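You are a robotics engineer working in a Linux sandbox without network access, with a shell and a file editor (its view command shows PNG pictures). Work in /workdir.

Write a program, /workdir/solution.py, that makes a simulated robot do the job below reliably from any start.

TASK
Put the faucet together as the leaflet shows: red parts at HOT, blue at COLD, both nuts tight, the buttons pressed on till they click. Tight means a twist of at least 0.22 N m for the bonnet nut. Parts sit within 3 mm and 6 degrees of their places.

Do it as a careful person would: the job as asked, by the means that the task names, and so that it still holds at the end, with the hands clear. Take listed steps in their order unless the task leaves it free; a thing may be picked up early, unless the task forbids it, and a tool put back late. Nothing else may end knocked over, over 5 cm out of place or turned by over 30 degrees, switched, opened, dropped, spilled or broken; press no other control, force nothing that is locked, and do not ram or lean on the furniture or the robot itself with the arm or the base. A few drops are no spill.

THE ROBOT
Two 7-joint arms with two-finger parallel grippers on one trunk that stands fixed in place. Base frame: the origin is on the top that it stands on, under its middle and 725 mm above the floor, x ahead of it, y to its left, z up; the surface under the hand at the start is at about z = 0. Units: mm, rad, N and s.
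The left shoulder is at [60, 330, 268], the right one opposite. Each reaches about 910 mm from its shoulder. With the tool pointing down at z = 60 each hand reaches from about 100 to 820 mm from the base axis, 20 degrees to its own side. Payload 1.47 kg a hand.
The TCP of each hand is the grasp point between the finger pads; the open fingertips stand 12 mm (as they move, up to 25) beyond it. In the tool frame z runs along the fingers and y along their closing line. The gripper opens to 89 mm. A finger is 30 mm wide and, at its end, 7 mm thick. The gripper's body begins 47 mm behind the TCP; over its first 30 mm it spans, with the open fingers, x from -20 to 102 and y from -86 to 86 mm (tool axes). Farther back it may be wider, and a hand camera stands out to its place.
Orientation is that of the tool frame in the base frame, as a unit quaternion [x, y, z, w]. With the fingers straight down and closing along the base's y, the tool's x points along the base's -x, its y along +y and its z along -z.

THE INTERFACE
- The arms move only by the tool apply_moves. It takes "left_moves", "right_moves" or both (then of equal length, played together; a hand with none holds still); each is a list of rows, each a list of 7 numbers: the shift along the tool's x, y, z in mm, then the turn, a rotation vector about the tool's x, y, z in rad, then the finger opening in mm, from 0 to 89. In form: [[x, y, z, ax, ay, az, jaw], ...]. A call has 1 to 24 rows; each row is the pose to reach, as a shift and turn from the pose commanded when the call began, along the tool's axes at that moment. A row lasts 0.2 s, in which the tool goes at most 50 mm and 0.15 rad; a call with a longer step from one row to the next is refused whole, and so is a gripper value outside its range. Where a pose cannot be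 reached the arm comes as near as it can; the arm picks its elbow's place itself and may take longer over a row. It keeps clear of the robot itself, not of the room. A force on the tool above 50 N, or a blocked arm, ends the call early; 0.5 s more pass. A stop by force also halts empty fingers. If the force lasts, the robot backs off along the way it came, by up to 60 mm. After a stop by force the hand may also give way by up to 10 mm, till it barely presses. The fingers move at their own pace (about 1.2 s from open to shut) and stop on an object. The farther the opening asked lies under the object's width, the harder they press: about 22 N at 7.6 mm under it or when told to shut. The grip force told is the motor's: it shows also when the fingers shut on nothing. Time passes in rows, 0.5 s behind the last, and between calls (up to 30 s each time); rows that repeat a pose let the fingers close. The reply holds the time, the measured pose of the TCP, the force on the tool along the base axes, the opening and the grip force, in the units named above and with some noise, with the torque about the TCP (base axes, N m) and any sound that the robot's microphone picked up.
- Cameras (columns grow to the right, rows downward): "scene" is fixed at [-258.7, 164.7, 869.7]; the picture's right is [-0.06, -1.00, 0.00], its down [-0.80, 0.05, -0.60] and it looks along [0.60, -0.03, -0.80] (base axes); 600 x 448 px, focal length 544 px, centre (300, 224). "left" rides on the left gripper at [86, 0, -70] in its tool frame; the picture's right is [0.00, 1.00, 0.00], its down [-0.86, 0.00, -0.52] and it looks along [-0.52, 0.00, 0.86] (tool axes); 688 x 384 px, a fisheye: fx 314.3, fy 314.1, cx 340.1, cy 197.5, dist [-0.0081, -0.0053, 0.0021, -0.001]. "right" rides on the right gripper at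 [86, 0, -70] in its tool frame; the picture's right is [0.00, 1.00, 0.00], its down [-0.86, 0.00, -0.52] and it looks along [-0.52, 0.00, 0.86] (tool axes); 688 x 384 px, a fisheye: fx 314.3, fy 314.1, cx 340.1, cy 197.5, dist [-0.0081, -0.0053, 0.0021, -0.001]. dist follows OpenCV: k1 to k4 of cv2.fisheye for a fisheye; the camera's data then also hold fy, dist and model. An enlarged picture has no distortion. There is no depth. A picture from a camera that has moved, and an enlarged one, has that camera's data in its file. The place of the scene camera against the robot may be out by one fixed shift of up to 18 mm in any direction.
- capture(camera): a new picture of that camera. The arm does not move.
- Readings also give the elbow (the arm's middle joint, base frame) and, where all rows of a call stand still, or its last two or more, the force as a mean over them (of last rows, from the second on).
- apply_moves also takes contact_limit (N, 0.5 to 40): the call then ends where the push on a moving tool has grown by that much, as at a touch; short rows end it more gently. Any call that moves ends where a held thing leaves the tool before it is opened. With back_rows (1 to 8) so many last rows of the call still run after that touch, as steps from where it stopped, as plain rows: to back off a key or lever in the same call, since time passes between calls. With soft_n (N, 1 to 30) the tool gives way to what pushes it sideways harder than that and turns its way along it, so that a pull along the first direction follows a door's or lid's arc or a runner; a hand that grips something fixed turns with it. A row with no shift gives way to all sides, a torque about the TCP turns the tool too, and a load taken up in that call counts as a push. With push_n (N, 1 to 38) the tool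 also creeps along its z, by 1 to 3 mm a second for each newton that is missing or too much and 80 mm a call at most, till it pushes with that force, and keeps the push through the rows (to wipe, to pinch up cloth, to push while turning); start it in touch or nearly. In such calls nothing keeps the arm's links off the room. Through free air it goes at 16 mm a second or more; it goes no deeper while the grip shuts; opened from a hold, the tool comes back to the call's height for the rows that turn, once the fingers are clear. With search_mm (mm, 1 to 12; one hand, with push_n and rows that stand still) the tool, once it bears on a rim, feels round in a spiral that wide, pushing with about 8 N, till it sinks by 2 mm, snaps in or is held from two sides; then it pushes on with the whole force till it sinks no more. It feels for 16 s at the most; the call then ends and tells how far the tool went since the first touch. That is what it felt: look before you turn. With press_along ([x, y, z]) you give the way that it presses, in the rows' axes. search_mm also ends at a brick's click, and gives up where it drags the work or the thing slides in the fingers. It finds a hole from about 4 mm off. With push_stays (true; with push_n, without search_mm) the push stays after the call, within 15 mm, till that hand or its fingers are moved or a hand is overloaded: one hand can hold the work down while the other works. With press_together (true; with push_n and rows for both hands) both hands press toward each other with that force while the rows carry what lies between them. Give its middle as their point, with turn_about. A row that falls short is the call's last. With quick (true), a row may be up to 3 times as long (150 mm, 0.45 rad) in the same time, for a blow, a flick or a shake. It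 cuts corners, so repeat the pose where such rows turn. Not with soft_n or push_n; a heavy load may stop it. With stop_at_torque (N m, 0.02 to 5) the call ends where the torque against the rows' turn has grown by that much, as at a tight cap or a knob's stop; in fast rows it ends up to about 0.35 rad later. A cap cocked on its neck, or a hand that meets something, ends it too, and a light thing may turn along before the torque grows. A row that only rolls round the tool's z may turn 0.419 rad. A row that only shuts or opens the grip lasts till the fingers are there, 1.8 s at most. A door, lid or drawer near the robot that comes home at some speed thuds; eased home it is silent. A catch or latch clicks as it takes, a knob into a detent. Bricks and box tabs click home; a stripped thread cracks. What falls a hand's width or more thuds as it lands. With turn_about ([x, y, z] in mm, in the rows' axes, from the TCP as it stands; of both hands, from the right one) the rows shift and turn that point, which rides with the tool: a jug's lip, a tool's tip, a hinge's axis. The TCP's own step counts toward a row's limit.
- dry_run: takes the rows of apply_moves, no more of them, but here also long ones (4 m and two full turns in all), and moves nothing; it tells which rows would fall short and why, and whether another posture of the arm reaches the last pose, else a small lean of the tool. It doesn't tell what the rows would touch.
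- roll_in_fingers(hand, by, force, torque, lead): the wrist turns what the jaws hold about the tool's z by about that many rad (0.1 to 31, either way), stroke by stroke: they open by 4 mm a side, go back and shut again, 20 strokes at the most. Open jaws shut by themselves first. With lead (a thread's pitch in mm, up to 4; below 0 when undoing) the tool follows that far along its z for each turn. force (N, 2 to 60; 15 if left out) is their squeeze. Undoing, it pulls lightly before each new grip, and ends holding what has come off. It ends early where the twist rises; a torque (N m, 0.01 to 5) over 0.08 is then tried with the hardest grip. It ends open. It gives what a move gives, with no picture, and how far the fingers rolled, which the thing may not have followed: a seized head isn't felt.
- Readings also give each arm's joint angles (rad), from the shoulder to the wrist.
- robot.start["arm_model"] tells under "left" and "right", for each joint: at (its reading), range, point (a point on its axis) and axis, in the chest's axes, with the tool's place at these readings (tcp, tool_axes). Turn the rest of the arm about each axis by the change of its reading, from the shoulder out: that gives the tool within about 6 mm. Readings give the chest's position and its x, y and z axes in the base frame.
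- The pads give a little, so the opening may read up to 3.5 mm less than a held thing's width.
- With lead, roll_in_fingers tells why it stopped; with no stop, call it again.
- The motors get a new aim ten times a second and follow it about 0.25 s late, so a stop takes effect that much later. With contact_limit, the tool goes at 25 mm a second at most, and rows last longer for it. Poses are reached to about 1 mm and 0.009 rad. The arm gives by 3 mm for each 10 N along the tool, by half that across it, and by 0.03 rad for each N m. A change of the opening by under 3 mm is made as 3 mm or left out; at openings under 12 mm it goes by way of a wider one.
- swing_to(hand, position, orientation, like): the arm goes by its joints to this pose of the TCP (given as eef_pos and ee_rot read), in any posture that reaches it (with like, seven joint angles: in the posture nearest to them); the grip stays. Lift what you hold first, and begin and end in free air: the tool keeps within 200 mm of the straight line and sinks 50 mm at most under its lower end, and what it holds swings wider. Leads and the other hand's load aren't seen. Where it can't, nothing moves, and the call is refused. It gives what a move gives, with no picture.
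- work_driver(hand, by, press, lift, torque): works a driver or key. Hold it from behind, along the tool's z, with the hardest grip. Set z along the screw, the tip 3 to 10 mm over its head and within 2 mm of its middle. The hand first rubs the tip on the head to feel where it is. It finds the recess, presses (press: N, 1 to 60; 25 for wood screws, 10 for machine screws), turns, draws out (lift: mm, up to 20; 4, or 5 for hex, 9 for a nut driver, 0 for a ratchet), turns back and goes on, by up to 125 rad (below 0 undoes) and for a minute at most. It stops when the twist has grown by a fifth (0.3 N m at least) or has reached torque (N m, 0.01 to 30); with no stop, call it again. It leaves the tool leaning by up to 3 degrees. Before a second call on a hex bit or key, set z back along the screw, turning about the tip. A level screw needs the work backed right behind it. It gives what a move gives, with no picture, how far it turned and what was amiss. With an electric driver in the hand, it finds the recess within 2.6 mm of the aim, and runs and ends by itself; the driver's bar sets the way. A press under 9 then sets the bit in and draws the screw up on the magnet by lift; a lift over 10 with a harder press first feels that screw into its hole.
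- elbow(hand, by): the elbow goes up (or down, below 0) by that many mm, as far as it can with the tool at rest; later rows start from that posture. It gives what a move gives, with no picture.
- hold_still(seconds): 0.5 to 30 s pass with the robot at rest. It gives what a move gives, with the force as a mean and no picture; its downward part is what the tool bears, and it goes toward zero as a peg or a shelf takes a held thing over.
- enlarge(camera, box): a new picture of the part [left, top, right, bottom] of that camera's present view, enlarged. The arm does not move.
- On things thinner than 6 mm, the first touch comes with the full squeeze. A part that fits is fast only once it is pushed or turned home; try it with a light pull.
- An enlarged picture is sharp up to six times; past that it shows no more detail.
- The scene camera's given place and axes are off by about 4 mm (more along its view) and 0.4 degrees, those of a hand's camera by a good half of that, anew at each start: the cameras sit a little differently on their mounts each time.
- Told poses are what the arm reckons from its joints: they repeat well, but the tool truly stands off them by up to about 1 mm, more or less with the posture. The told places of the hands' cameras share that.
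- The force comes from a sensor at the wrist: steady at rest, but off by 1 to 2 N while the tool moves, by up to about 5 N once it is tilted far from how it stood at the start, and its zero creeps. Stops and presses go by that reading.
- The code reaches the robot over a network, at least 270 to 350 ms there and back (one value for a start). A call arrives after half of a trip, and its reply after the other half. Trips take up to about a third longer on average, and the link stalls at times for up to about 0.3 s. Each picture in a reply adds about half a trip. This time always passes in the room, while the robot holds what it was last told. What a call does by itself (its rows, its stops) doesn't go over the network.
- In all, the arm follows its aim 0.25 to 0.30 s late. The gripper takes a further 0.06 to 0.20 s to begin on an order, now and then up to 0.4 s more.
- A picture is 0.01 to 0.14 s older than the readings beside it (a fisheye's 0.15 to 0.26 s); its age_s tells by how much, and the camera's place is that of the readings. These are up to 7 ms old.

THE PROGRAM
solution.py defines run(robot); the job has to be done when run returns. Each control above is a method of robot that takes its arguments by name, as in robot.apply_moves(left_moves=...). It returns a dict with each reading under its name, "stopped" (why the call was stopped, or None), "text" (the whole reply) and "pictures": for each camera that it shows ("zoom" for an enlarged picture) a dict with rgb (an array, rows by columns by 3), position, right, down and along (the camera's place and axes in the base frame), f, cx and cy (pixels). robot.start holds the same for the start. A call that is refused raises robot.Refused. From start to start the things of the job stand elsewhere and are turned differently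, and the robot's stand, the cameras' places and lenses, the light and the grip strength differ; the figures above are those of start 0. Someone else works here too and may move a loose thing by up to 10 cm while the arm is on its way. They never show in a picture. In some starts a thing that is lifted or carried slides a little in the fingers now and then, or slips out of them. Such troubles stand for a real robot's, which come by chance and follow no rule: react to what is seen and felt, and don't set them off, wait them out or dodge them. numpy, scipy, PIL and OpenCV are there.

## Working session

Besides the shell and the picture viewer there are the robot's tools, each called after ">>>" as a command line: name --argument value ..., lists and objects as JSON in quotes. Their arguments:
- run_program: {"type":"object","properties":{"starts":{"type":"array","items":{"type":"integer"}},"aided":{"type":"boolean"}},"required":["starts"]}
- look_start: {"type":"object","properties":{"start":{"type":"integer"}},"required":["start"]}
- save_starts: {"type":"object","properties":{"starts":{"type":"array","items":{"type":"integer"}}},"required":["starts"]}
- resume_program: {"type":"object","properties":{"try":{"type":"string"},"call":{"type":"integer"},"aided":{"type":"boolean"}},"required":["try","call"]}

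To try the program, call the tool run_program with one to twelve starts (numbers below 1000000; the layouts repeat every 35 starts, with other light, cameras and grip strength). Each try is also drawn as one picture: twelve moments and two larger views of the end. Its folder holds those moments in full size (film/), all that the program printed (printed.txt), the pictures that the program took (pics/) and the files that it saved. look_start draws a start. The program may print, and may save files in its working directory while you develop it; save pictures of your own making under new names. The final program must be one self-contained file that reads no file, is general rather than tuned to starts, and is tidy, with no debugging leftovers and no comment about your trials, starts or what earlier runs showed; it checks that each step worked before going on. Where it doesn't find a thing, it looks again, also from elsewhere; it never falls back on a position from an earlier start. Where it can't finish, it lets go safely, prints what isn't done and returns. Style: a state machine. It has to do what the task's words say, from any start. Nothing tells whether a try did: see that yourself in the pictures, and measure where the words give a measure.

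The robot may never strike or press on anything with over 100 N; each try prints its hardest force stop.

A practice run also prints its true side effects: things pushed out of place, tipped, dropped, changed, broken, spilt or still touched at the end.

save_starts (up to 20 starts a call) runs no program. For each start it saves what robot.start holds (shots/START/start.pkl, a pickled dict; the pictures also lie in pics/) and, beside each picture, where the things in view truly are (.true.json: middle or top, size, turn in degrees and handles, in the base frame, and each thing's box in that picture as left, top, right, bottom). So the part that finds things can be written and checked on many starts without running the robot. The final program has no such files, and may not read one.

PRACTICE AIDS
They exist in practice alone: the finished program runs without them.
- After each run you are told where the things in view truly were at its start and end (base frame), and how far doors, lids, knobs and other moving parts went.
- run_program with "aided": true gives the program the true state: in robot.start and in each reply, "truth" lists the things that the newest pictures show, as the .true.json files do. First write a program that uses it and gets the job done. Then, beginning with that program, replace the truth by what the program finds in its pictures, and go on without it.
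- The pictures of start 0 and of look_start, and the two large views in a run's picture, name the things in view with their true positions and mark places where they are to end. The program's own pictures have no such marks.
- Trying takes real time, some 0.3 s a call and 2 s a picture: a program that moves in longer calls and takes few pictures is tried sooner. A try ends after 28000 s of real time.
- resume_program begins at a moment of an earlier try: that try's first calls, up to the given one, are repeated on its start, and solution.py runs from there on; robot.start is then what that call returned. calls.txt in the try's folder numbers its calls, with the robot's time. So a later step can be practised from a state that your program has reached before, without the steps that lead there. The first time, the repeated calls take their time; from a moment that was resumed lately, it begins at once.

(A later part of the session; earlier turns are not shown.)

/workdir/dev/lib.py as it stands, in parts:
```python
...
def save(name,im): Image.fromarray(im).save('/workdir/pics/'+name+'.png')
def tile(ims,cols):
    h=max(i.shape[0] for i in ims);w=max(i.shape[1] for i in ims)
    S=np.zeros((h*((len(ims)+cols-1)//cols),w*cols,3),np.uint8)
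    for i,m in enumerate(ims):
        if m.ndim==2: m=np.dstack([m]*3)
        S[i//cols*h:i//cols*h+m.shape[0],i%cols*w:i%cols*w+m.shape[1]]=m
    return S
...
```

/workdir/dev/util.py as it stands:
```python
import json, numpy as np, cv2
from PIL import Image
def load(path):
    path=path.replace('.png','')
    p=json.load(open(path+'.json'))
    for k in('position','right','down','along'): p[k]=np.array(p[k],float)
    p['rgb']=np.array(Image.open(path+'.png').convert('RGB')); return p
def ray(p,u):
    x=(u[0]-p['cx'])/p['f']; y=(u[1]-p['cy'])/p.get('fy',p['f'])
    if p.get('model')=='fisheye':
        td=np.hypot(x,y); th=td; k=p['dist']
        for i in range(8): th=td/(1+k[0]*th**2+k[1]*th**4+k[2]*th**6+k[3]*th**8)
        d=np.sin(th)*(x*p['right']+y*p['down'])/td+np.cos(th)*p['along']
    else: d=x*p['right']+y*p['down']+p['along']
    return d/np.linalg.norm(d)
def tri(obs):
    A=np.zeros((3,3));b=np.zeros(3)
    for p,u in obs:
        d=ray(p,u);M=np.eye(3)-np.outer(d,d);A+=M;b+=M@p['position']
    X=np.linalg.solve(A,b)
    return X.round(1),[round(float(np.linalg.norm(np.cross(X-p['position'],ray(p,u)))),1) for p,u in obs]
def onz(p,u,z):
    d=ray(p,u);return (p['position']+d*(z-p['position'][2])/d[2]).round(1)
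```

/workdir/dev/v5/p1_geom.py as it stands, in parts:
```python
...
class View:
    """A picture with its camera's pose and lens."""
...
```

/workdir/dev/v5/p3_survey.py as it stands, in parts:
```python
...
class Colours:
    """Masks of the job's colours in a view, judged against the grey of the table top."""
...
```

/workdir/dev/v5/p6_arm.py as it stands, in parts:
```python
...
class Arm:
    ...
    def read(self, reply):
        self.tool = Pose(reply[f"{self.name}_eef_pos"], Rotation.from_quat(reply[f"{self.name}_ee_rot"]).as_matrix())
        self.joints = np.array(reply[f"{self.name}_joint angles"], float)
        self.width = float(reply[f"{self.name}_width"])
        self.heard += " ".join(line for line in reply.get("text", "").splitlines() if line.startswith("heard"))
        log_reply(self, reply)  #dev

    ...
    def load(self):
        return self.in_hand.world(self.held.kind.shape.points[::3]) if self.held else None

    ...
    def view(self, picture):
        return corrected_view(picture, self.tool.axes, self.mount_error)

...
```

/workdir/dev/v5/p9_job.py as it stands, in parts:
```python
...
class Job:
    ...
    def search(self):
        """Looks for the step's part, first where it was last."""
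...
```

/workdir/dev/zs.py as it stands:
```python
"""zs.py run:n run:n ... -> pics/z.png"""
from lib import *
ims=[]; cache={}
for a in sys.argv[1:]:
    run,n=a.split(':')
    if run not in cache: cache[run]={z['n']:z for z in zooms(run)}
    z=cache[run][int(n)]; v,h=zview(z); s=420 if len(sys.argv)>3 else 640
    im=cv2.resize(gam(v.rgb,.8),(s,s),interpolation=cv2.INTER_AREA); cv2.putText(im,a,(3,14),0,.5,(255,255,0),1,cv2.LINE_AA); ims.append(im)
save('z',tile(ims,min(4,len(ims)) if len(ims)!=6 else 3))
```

View /workdir/pics/z.png

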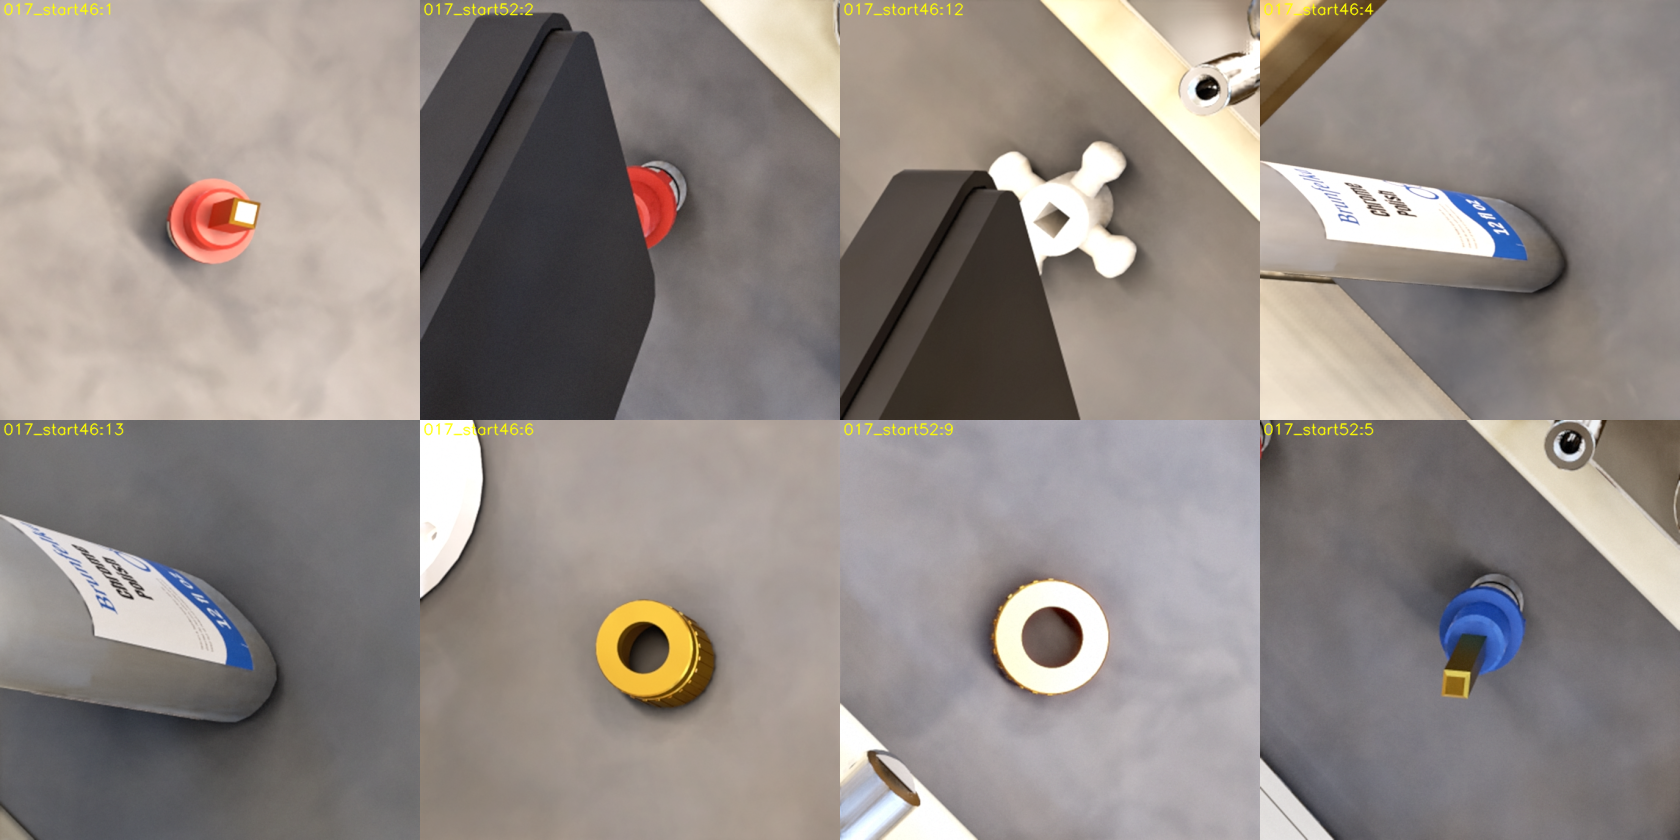

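```bash
cd /workdir/dev; cat > t_stats.py <<'E'
import re,glob,collections,numpy as np
rows=collections.defaultdict(list)
for d in sorted(glob.glob('/workdir/runs/015_*')+glob.glob('/workdir/runs/017_*')):
    L=open(d+'/log.txt').read().splitlines(); state=''; z=0
    for i,l in enumerate(L):
        p=l.split()
        if p[1]=='STATE': state=p[2]
        if p[1]=='zoom': z=p[2]
        m=re.search(r'locate (?:red |blue )?(\w+) \[\[([^\]]*)\] tilt (\d+) yaw \S+ sup (\S+) fill (\S+) alone (\S+)\]',l)
        if m:
            k=m[1]; s,f,a=map(float,m.group(4,5,6))
            cred=(s>.55 and f>0) if k=='rod' else (s>.45 and f>.2 and a>.2)
            if cred or s>.6: rows[k].append((s,f,a,cred,state,d.split('/')[-1]+':'+z,m[2],m[3]))
for k,r in rows.items():
    print(k,len(r),'>=.8:',sum(x[0]>=.8 for x in r), 'min fill/alone among those',[(x[:3],x[5]) for x in r if x[0]>=.8 and (x[1]<.35 or x[2]<.5)][:12])
    if k!='rod':
        for x in sorted(r):
            if x[0]<.75: print('    ',*x)
E
python3 t_stats.py | cut -c1-330
```

```text
cartridge 134 >=.8: 131 min fill/alone among those [((0.99, 0.38, -0.07), '017_start46:1'), ((0.96, 0.33, 1.0), '017_start47:1')]
     0.55 0.53 1.0 True survey 017_start44:2 485.1 368.3  34.5 0
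     0.56 0.26 0.81 True survey 015_start8:2 421.7 409.6  34.5 0
     0.74 0.38 1.0 True survey 015_start15:17 622.5 450.9  34.5 0
button 150 >=.8: 119 min fill/alone among those [((0.8, 0.6, -0.3), '015_start14:2'), ((0.86, 0.9, 0.0), '015_start16:1'), ((0.93, 0.83, -0.26), '017_start36:1'), ((0.93, 0.88, 0.49), '017_start37:47'), ((0.87, 0.89, 0.49), '017_start37:93'), ((0.91, 0.67, -0.09), '017_start42:1'), ((0.97, 0.83, -0.71), '017_start44:28')]
     0.46 0.34 0.63 True survey 015_start19:4  223.8 -547.5    9.4 90
     0.46 0.76 0.29 True survey 015_start18:5 656.4 298.8   6.1 180
     0.47 0.38 0.65 True search 017_start35:66  249.8 -539.3    6.1 0
     0.48 0.33 0.54 True search 017_start52:89  316.8 -471.7    6.1 0
     0.48 0.74 0.28 True survey 017_start42:5  380.6 -118.8    6.1 180
     0.49 0.27 0.7 True search 017_start46:69  250.9 -536.6    6.1 0
     0.49 0.64 0.7 True survey 017_start52:2 476.5 -10.6   9.4 90
     0.5 0.77 0.63 True search 017_start40:30  575.  -359.4    9.4 90
     0.52 0.9 0.45 True survey 017_start46:1 296.  290.4   6.1 180
     0.55 0.27 0.74 True search 017_start42:233  251.1 -531.4    6.1 0
     0.55 0.8 0.24 True survey 015_start3:3 180.5 144.3   9.4 90
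     0.57 0.91 0.62 True search 017_start35:34 420.3 332.9   9.4 90
     0.58 0.42 0.73 True search 017_start52:86  341.6 -460.4    6.1 0
     0.59 0.9 0.62 True search 017_start35:30 420.2 333.2   9.4 90
     0.61 -0.18 0.85 False search 017_start35:124  228.5 -532.7    9.4 90
     0.61 0.9 0.18 False survey 017_start39:3 415.7  25.    9.4 90
     0.61 0.91 -0.46 False survey 015_start3:1  314.2 -197.2    6.1 180
     0.61 0.91 -0.16 False survey 015_start12:1 187.4   1.    9.4 90
     0.62 -0.07 0.96 False search 017_start42:72  236.9 -519.6    9.4 90
     0.62 -0.0 0.93 False search 017_start42:147  237.1 -520.8    9.4 90
     0.62 0.89 0.04 False survey 015_start13:1 204.2 122.5   6.1 0
     0.63 0.78 0.11 False survey 015_start16:3 381.8 -87.1   9.4 90
     0.63 0.84 0.2 False survey 015_start6:3 364.1  -1.6   9.4 90
     0.65 0.9 0.57 True search 017_start37:72 238.6  84.6   9.4 90
     0.66 0.88 0.72 True survey 017_start44:2 488.6 370.8   9.4 90
     0.67 0.68 -0.29 False survey 017_start38:3 175.2 147.2   6.1 0
     0.67 0.9 0.57 True search 017_start37:85 238.8  85.3   9.4 90
     0.68 -0.05 0.79 False search 017_start35:211  238.1 -521.5    9.4 90
     0.69 0.89 0.44 True search 017_start42:28 454.7 -99.9   9.4 90
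     0.72 0.62 -0.19 False survey 015_start13:3 229.5 177.4   6.1 0
nut 134 >=.8: 88 min fill/alone among those [((0.96, -0.28, 1.0), '017_start44:7'), ((0.91, -0.76, 1.0), '017_start44:8'), ((0.86, -0.77, 1.0), '017_start44:11')]
     0.47 0.6 0.76 True search 017_start35:87  223.6 -565.    19.3 90
     0.53 0.84 1.0 True survey 017_start38:6  651.6 -391.9    7.1 0
     0.53 0.9 1.0 True survey 015_start5:7  338.8 -484.     7.1 0
     0.56 0.84 1.0 True survey 017_start45:7  613.  -402.     7.1 0
     0.56 0.85 1.0 True survey 017_start39:5  497.5 -477.4    7.1 0
     0.56 0.87 1.0 True survey 015_start3:6  651.9 -394.     7.1 0
     0.58 0.89 1.0 True survey 017_start38:5  481.9 -396.3    7.1 0
     0.61 -0.88 1.0 False search 017_start42:173  221.  -547.8   19.3 90
     0.61 -0.87 1.0 False search 017_start42:164  220.6 -548.5   19.3 90
     0.62 -0.86 1.0 False search 017_start42:157  220.6 -548.6   19.3 90
     0.62 0.9 1.0 True survey 015_start5:8  434.8 -313.     7.1 0
     0.63 0.76 1.0 True survey 015_start10:8  611.5 -401.7    7.1 0
     0.63 0.86 1.0 True survey 015_start15:7 224.4  82.1   7.1 0
     0.64 -0.86 1.0 False search 017_start42:148  220.  -546.7   19.3 90
     0.64 0.81 1.0 True survey 015_start16:6  475.6 -560.3    7.1 0
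     0.64 0.88 1.0 True survey 015_start8:6 291.4  11.4   7.1 0
     0.64 0.89 1.0 True survey 017_start45:6  506.  -322.     7.1 0
     0.65 0.64 1.0 True survey 015_start19:8 239.1 182.5   7.1 0
     0.65 0.8 1.0 True survey 015_start15:8 256.8 227.8   7.1 0
     0.65 0.9 1.0 True survey 015_start3:5  481.7 -399.4    7.1 0
     0.66 0.84 1.0 True survey 015_start10:7  500.2 -309.7   19.3 90
     0.67 0.87 1.0 True survey 017_start47:4  555.2 -267.9    7.1 0
     0.68 -0.91 1.0 False search 017_start35:212  263.1 -505.5   19.3 90
     0.68 0.59 0.6 True search 017_start52:131   58.8 -698.8   19.3 90
     0.68 0.85 1.0 True survey 017_start39:4  329.3 -461.9    7.1 0
     0.69 -0.16 1.0 False survey 017_start42:8 127.6  44.8   7.1 0
     0.7 0.88 1.0 True survey 017_start40:5  340.  -480.     7.1 0
     0.7 0.9 1.0 True survey 017_start42:7 62.1 84.4  7.1 0
     0.71 -0.83 1.0 False search 017_start42:73  219.3 -544.    19.3 90
     0.71 0.72 1.0 True survey 017_start42:10 127.6  44.6   7.1 0
     0.71 0.89 1.0 True survey 017_start40:6  435.4 -308.9    7.1 0
     0.72 -0.62 1.0 False search 017_start46:204  475.8 -167.    19.3 90
     0.72 0.9 1.0 True survey 017_start47:8  664.7 -179.8    7.1 0
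     0.73 0.88 1.0 True survey 017_start46:6  134.6 -193.     7.1 0
     0.74 -0.9 1.0 False survey 015_start8:19 509.5 -25.1  19.3 90
handle 112 >=.8: 108 min fill/alone among those [((0.99, 0.34, 1.0), '017_start36:51'), ((0.99, 0.16, 1.0), '017_start36:54'), ((0.98, 0.32, 1.0), '017_start36:56')]
     0.46 0.5 0.75 True search 017_start35:212  254.8 -513.    28.  90
rod 100 >=.8: 31 min fill/alone among those [((0.82, 0.25, 0.89), '017_start38:96'), ((0.8, 0.16, 0.92), '017_start38:134'), ((0.81, 0.2, 0.92), '017_start38:135'), ((0.8, 0.17, 0.93), '017_start38:151'), ((0.8, 0.18, 0.94), '017_start38:152'), ((0.81, 0.18, 0.94), '017_start38:167'), ((0.8, 0.14, 0.94), '017_start38:202'), ((0.
```

```bash
cd /workdir/dev; cat > t_w.py <<'E'
from lib import *
ims=[]
for f in ['017_start46/pics/004_left','017_start46/pics/005_right','017_start52/pics/004_left']:
    c=Colours(View(load('/workdir/runs/'+f+'.png'))); m=np.zeros_like(c.view.rgb); m[c.white]=255; m[c.brass]=(255,200,0); m[c.red]=(255,0,0); m[c.blue]=(0,0,255); print(c.grey)
    ims+=[c.view.rgb,m]
save('w',tile(ims,2))
E
python3 t_w.py
```

```text
[117.22 105.76  96.93]
[97.02 91.57 86.19]Traceback (most recent call last):
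  File "/workdir/dev/t_w.py", line 4, in <module>
    c=Colours(View(load('/workdir/runs/'+f+'.png'))); m=np.zeros_like(c.view.rgb); m[c.white]=255; m[c.brass]=(255,200,0); m[c.red]=(255,0,0); m[c.blue]=(0,0,255); print(c.grey)
                   ~~~~^^^^^^^^^^^^^^^^^^^^^^^^^^^
  File "/workdir/dev/util.py", line 5, in load
    p=json.load(open(path+'.json'))
                ~~~~^^^^^^^^^^^^^^
FileNotFoundError: [Errno 2] No such file or directory: '/workdir/runs/017_start52/pics/004_left.json'
```

View /workdir/pics/w.png

```text
The path /workdir/pics/w.png does not exist. Please provide a valid path.
```

```bash
cd /workdir/dev; cat > t_w.py <<'E'
from lib import *
ims=[]
for f in ['017_start46/pics/004_left','017_start46/pics/005_right',sorted(glob.glob('/workdir/runs/017_start52/pics/*left.png'))[1][14:-4]]:
    c=Colours(View(load('/workdir/runs/'+f+'.png'))); m=np.zeros_like(c.view.rgb); m[c.white]=255; m[c.brass]=(255,200,0); m[c.red]=(255,0,0); m[c.blue]=(0,0,255); print(c.grey)
    ims+=[c.view.rgb,m]
save('w',tile(ims,2))
E
python3 t_w.py;  timeout 100 python3 zs.py 017_start44:7 017_start44:8 017_start44:11 017_start36:54 017_start42:8 017_start44:2 015_start8:2 017_start38:6
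```

```text
[117.22 105.76  96.93]
[97.02 91.57 86.19]
[80.68 77.33 81.13]
```

View /workdir/pics/w.png

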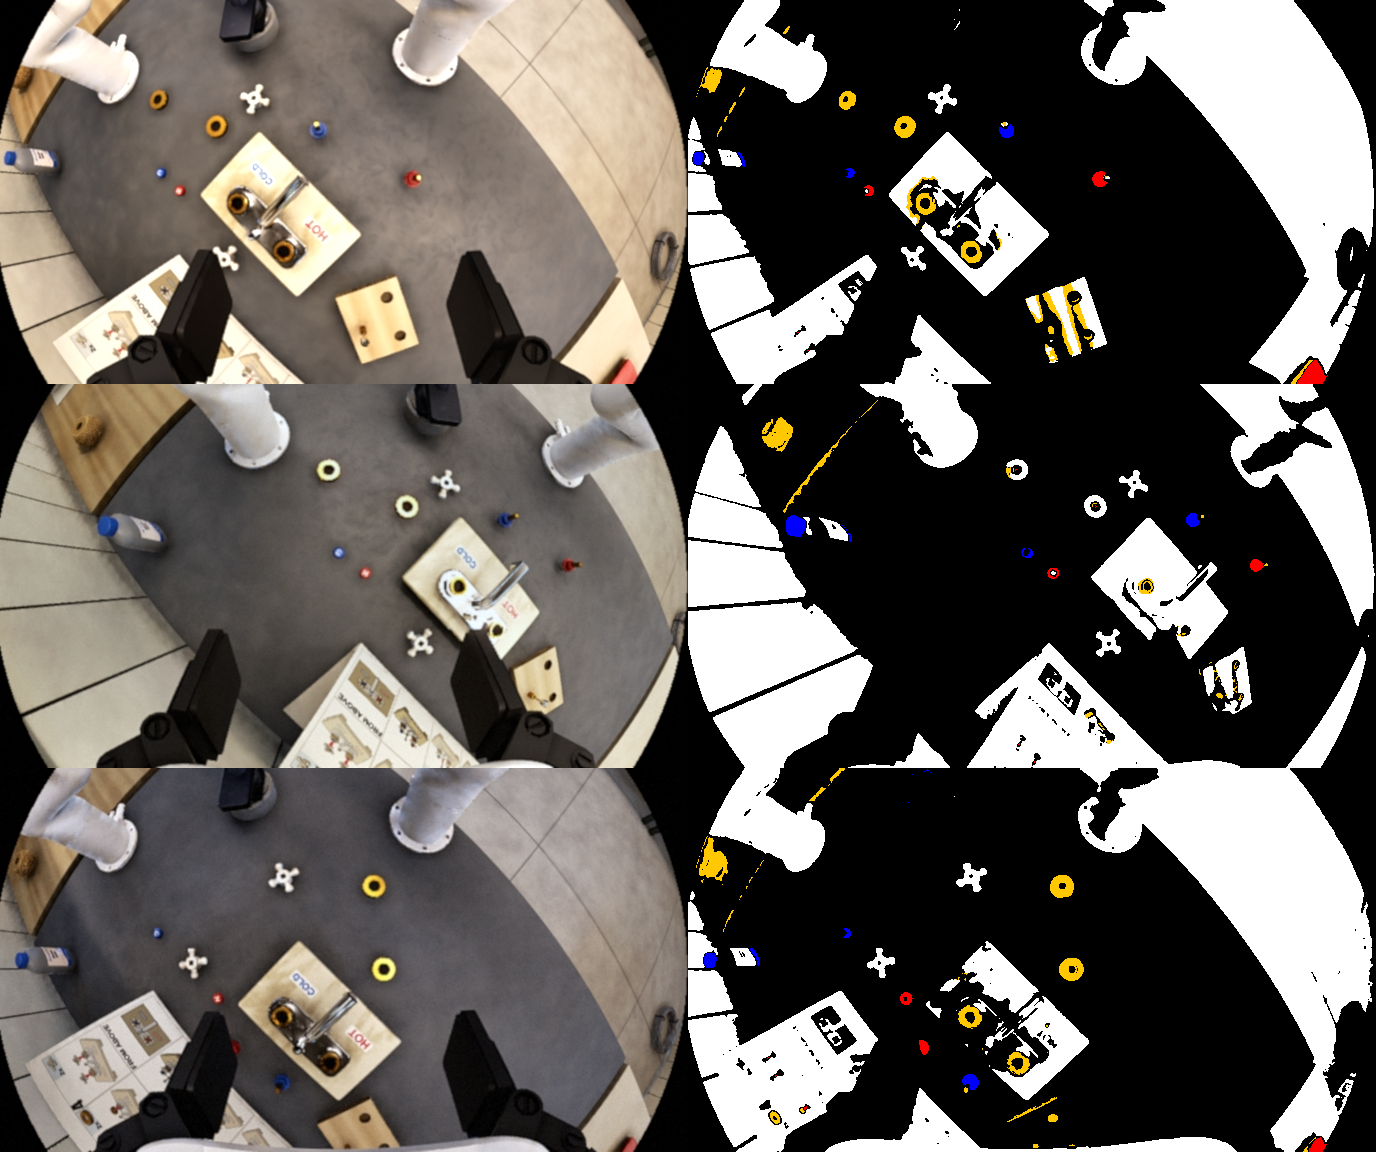

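View /workdir/pics/z.png

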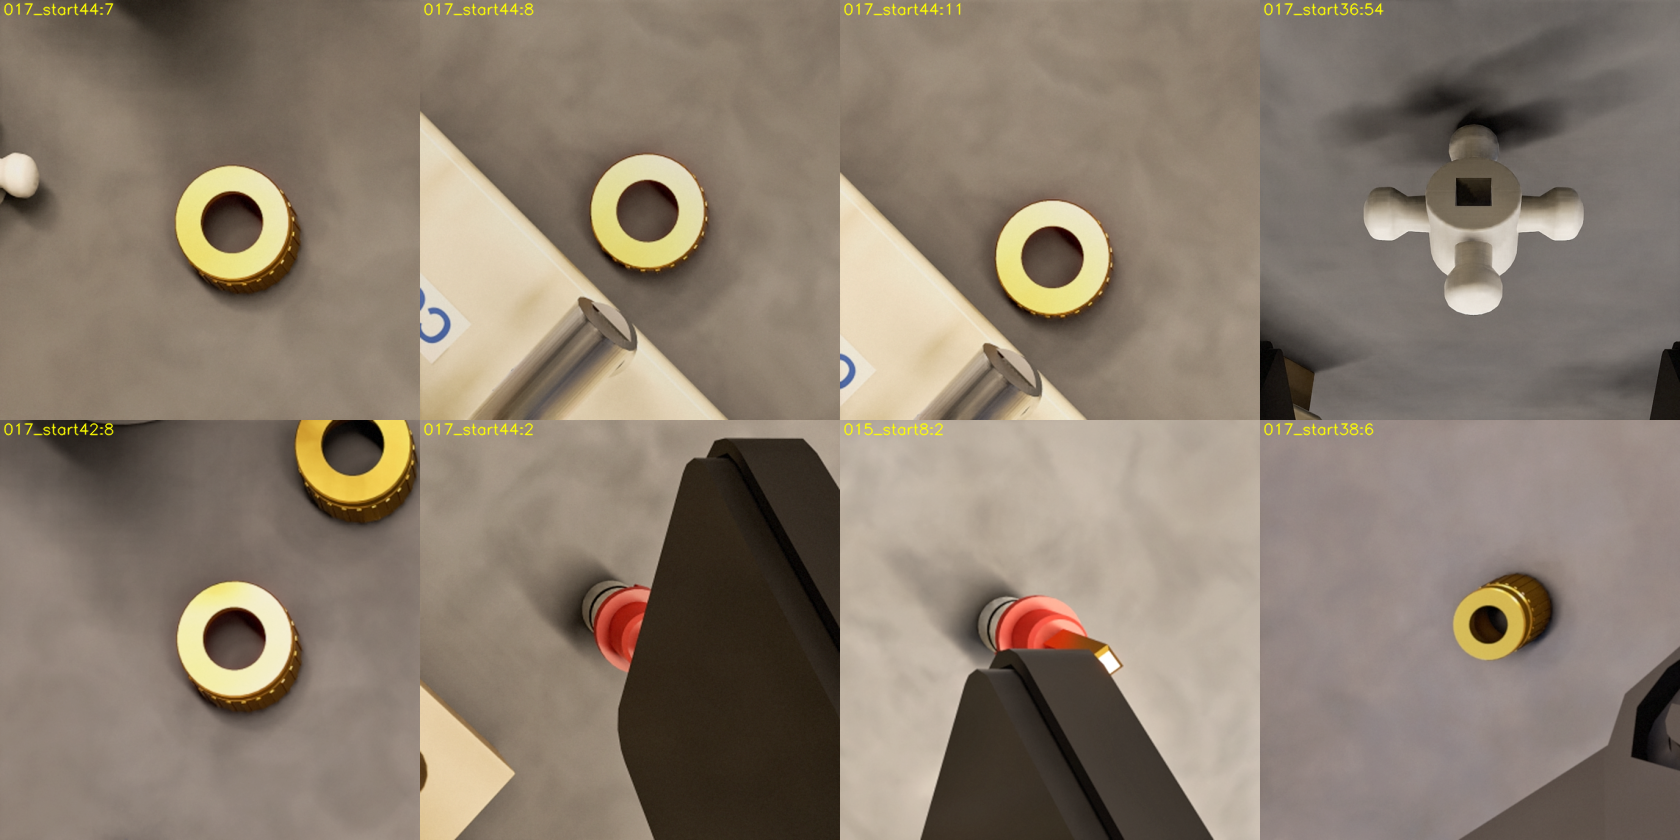

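```bash
cd /workdir/runs; t=$(grep 'INJECTED SLACK' 017_start45/log.txt | awk '{print $1}'); awk -v t=$t '$1>=t && $1<=t+260' 017_start45/log.txt | sed 's/\["\(right\|left\) joints.*//' | grep -vE 'swing|zoom|option' | cut -c1-230 | head -90
```

```text
 305.2    -> [ 374.  -119.9   98. ] yaw -15.1 w 58.00 f [0.3, -0.2, 0.6] Tz 0.01 q3 0.29 the twist at the wrist rose to the torque asked for ['fingers rolled: 1.902', 'strokes: 3']
 305.2 turned the twist at the wrist rose to the torque asked for | ['fingers rolled: 1.902']
 305.2 INJECTED SLACK
 305.2 STATE check nut at HOT
 305.2 move right [ 374.   -119.9   168.33] 58.00 {}
 306.6    -> [ 373.2 -119.8  168. ] yaw -15.1 w 58.00 f [0.6, 0.0, 0.6] Tz 0.01 q3 0.28  
 306.6 TRUTH expected [ 374.23 -120.33   79.75] yaw -45.0 [('red cartridge', [374.0, -120.0, 91.0], 135.0, 0), ('bonnet nut', [374.0, -120.0, 79.0], 135.0, 0)]
 306.6 move right [ 374.   -119.9   168.33] 27 {}
 308.6    -> [ 373.2 -119.5  168.9] yaw -15.1 w 27.10 f [0.5, -0.2, 0.6] Tz 0.00 q3 0.28  
 308.6 move right [ 374.23 -120.33  171.64] 27 {}
 309.7    -> [ 373.2 -120.7  171.9] yaw -15.1 w 27.10 f [0.1, -0.4, 0.4] Tz 0.00 q3 0.27  
 309.7 move right [ 374.23 -120.33  107.64] 27 {'contact_limit': 3}
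 314.0    -> [ 374.5 -120.   111.1] yaw -15.1 w 27.10 f [-0.1, -0.3, 1.6] Tz 0.00 q3 0.29 stopped in row 17 (right hand): the force on the tool changed by as much as was asked; the commanded pose now lies on the row's line, as far
 314.0 check nut felt -0.54
 314.0 move right [ 374.5  -120.    212.84] 27 {}
 315.9    -> [ 373.5 -120.5  212.7] yaw -15.1 w 27.10 f [0.5, -0.2, 0.5] Tz 0.00 q3 0.26  
 315.9 STATE loosen nut at HOT
 315.9 move right [ 374.5  -120.    212.84] 49.60 {}
 317.6    -> [ 373.7 -120.3  212.6] yaw -15.1 w 49.20 f [0.4, -0.3, 0.6] Tz 0.01 q3 0.26  
 317.6 move right [ 374.27 -120.27  117.94] 49.60 {'contact_limit': 6}
 323.2    -> [ 373.4 -120.7  117.7] yaw -14.9 w 49.20 f [0.3, -0.3, 0.9] Tz 0.01 q3 0.29  
 323.2 move right [ 374.23 -120.33   98.16] 49.60 {'contact_limit': 6}
 325.1    -> [ 373.9 -120.5   98.1] yaw -15.1 w 49.20 f [0.2, -0.2, 0.9] Tz 0.01 q3 0.29  
 387.3    -> [ 373.1 -119.7  100.9] yaw 185.3 w 57.10 f [0.3, 0.1, 0.8] Tz 0.01 q3 0.14  ['fingers rolled: -12.933', 'strokes: 6']
 387.3 turned None | ['fingers rolled: -12.933']
 434.4    -> [ 374.4 -119.8  108.7] yaw 185.3 w 37.60 f [0.0, -0.1, 0.5] Tz 0.01 q3 0.14 it has come off its thread and is still held ['fingers rolled: -9.425', 'strokes: 4']
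 434.4 turned it has come off its thread and is still held | ['fingers rolled: -9.425']
 434.4 move right [ 374.4 -119.8  108.7] 48.60 {}
 435.6    -> [ 374.4 -119.8  108.6] yaw 185.3 w 48.00 f [0.2, 0.0, 1.0] Tz 0.01 q3 0.14  
 435.6 SETBACK the nut at HOT didn't get tight
 435.6 STATE recover nut at HOT
 435.6 move right [ 374.4  -119.8   123.21] 48.60 {}
 436.7    -> [ 374.1 -120.1  123.6] yaw 185.2 w 48.00 f [0.1, -0.2, 0.9] Tz 0.01 q3 0.14  
 436.7 STATE choose nut at HOT
 436.7 grasp ('right', 'nut', array([ 612.46, -400.47,   26.95]), array([-0.12,  0.  ]), 0, 46.9, 5.0, 1)
 436.7 STATE pick nut at HOT
 439.4    -> [ 591.8 -236.7  300.1] yaw 89.4 w 48.00 f [0.2, 0.0, 1.0] Tz 0.01 q3 -0.06  
 441.9    -> [ 613.  -400.7   93.2] yaw -0.3 w 48.00 f [0.2, 0.0, 0.8] Tz 0.01 q3 -0.01  
 443.2    -> [ 612.9 -400.3   93.2] yaw -0.1 w 48.00 f [0.2, 0.1, 0.9] Tz 0.01 q3 -0.01  
 443.2 locate nut [[ 607.6 -398.3    7.2] tilt 0 yaw 0.0 sup 0.94 fill 0.87 alone 1.00]
 443.2 move right [ 607.65 -398.35   26.11] 48.60 {'contact_limit': 6}
 447.9    -> [ 608.  -398.1   26.3] yaw -0.1 w 48.00 f [0.2, -0.1, 0.8] Tz 0.01 q3 -0.01  
 447.9 move right [ 607.65 -398.35   26.11] 0 {}
 450.1    -> [ 608.  -398.2   26.4] yaw -0.1 w 38.40 f [0.3, -0.3, 0.9] Tz 0.01 q3 -0.01  
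 451.4    -> [ 608.  -398.2   26.4] yaw -0.1 w 38.40 f [0.4, -0.4, 1.1] Tz 0.01 q3 -0.01  
 451.4 gripped 0.99 [ 0.16 -0.1   0.  ]
 451.4 move right [ 607.65 -398.35   92.11] 0 {}
 453.9    -> [ 607.8 -398.1   92.2] yaw -0.1 w 38.40 f [0.2, 0.0, 0.5] Tz 0.01 q3 -0.01  
 453.9 STATE insert nut at HOT
 455.1    -> [ 608.3 -398.3  137.3] yaw -0.1 w 38.40 f [0.5, 0.2, 0.8] Tz 0.01 q3 -0.01  
 457.1    -> [ 373.6 -119.8  176.3] yaw 44.9 w 38.40 f [0.2, -0.1, 0.4] Tz 0.02 q3 0.02  
 458.5    -> [ 374.2 -120.4  176.4] yaw 45.0 w 38.40 f [0.1, -0.1, 0.5] Tz 0.01 q3 0.02  
 458.5 steady 0.99 [-0.12  0.82 -0.  ]
 458.5 TRUTH expected [ 373.89 -120.52  157.15] yaw 44.9 [('red cartridge', [374.0, -120.0, 91.0], 135.0, 0), ('bonnet nut', [374.0, -120.0, 84.0], -25.0, 0), ('bonnet nut', [374.0, -120.0, 157.0], -40.0, 0)]
 458.5 carried [-0.12  0.82 -0.  ] [0. 0. 0.]
 458.5 move right [ 374.54 -120.2   171.4 ] 0 {}
 460.6    -> [ 374.4 -120.2  171.2] yaw 45.0 w 38.40 f [0.2, -0.1, 0.5] Tz 0.01 q3 0.02  
 460.6 move right [ 374.54 -120.2   104.2 ] 0 {'contact_limit': 4}
 465.5    -> [ 374.3 -120.2  117.5] yaw 45.0 w 38.40 f [0.2, -0.3, 1.5] Tz 0.01 q3 0.03 stopped in row 21 (right hand): the force on the tool changed by as much as was asked; the commanded pose now lies on the row's line, as far a
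 465.5 excess 14.30
 465.5 move right [ 374.3 -120.2  117.5] 0 {'push_n': 8, 'search_mm': 4}
 483.0    -> [ 374.1 -118.8  116.8] yaw 46.4 w 37.60 f [0.2, -1.6, 9.4] Tz -0.01 q3 0.04  ['the right tool went since the first touch: [-0.8, 0.6, -0.7]']
 483.0 excess after search 13.60
 483.0 move right [ 374.1 -118.8  116.8] 0 {'contact_limit': 6}
 484.1    -> [ 373.6 -118.6  116.8] yaw 44.2 w 37.60 f [0.1, -0.6, 9.2] Tz 0.04 q3 0.04  
 484.1 SETBACK the nut at HOT doesn't go down
 484.1 STATE recover nut at HOT
 484.1 move right [ 374.1 -118.8  176.4] 0 {}
 485.5    -> [ 371.4 -119.7  171.9] yaw 44.2 w 37.60 f [-0.1, 0.0, 0.3] Tz 0.01 q3 0.05  
 485.5 STATE insert nut at HOT
 486.9    -> [ 371.5 -119.5  171.6] yaw 44.2 w 37.60 f [0.0, 0.0, 0.3] Tz 0.01 q3 0.05  
 486.9 steady 0.99 [-0.57 -0.02  0.  ]
 486.9 TRUTH expected [ 370.63 -120.29  152.65] yaw 44.0 [('red cartridge', [375.0, -120.0, 91.0], 135.0, 0), ('bonnet nut', [374.0, -120.0, 84.0], -34.0, 0), ('bonnet nut', [371.0, -120.0, 153.0], -45.0, 1)]
 486.9 carried [-0.57 -0.02  0.  ] [0. 0. 0.]
 486.9 move right [ 375.05 -119.61  171.1 ] 0 {}
 489.1    -> [ 375.3 -119.2  171.3] yaw 44.9 w 37.60 f [0.1, 0.0, 0.4] Tz 0.00 q3 0.04  
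 489.1 move right [ 375.05 -119.61  103.9 ] 0 {'contact_limit': 4}
 494.1    -> [ 375.4 -118.9  116.8] yaw 44.9 w 37.60 f [0.3, -0.4, 1.7] Tz 0.00 q3 0.05 stopped in row 21 (right hand): the force on the tool changed by as much as was asked; the commanded pose now lies on the row's line, as far a
 494.1 excess 13.90
 494.1 move right [ 375.4 -118.9  116.8] 0 {'push_n': 8, 'search_mm': 4}
 511.6    -> [ 376.1 -117.4  116.4] yaw 44.8 w 37.60 f [-0.7, -0.6, 10.1] Tz -0.02 q3 0.06  ['the right tool went since the first touch: [-0.1, 0.6, -0.2]']
 511.6 excess after search 13.49
 511.6 move right [ 376.1 -117.4  116.4] 0 {'contact_limit': 6}
 512.6    -> [ 376.1 -117.3  116.4] yaw 45.2 w 37.60 f [-0.7, -0.9, 10.0] Tz -0.02 q3 0.06  
 512.6 SETBACK the nut at HOT doesn't go down
 512.6 STATE recover nut at HOT
 512.6 move right [ 376.1 -117.4  176.1] 0 {}
 514.1    -> [ 374.2 -119.   171.7] yaw 45.2 w 37.60 f [0.2, 0.1, 0.1] Tz 0.01 q3 0.06  
 514.1 STATE insert nut at HOT
 515.4    -> [ 374.3 -118.8  171.5] yaw 45.3 w 37.60 f [0.2, 0.2, 0.2] Tz 0.01 q3 0.06  
```

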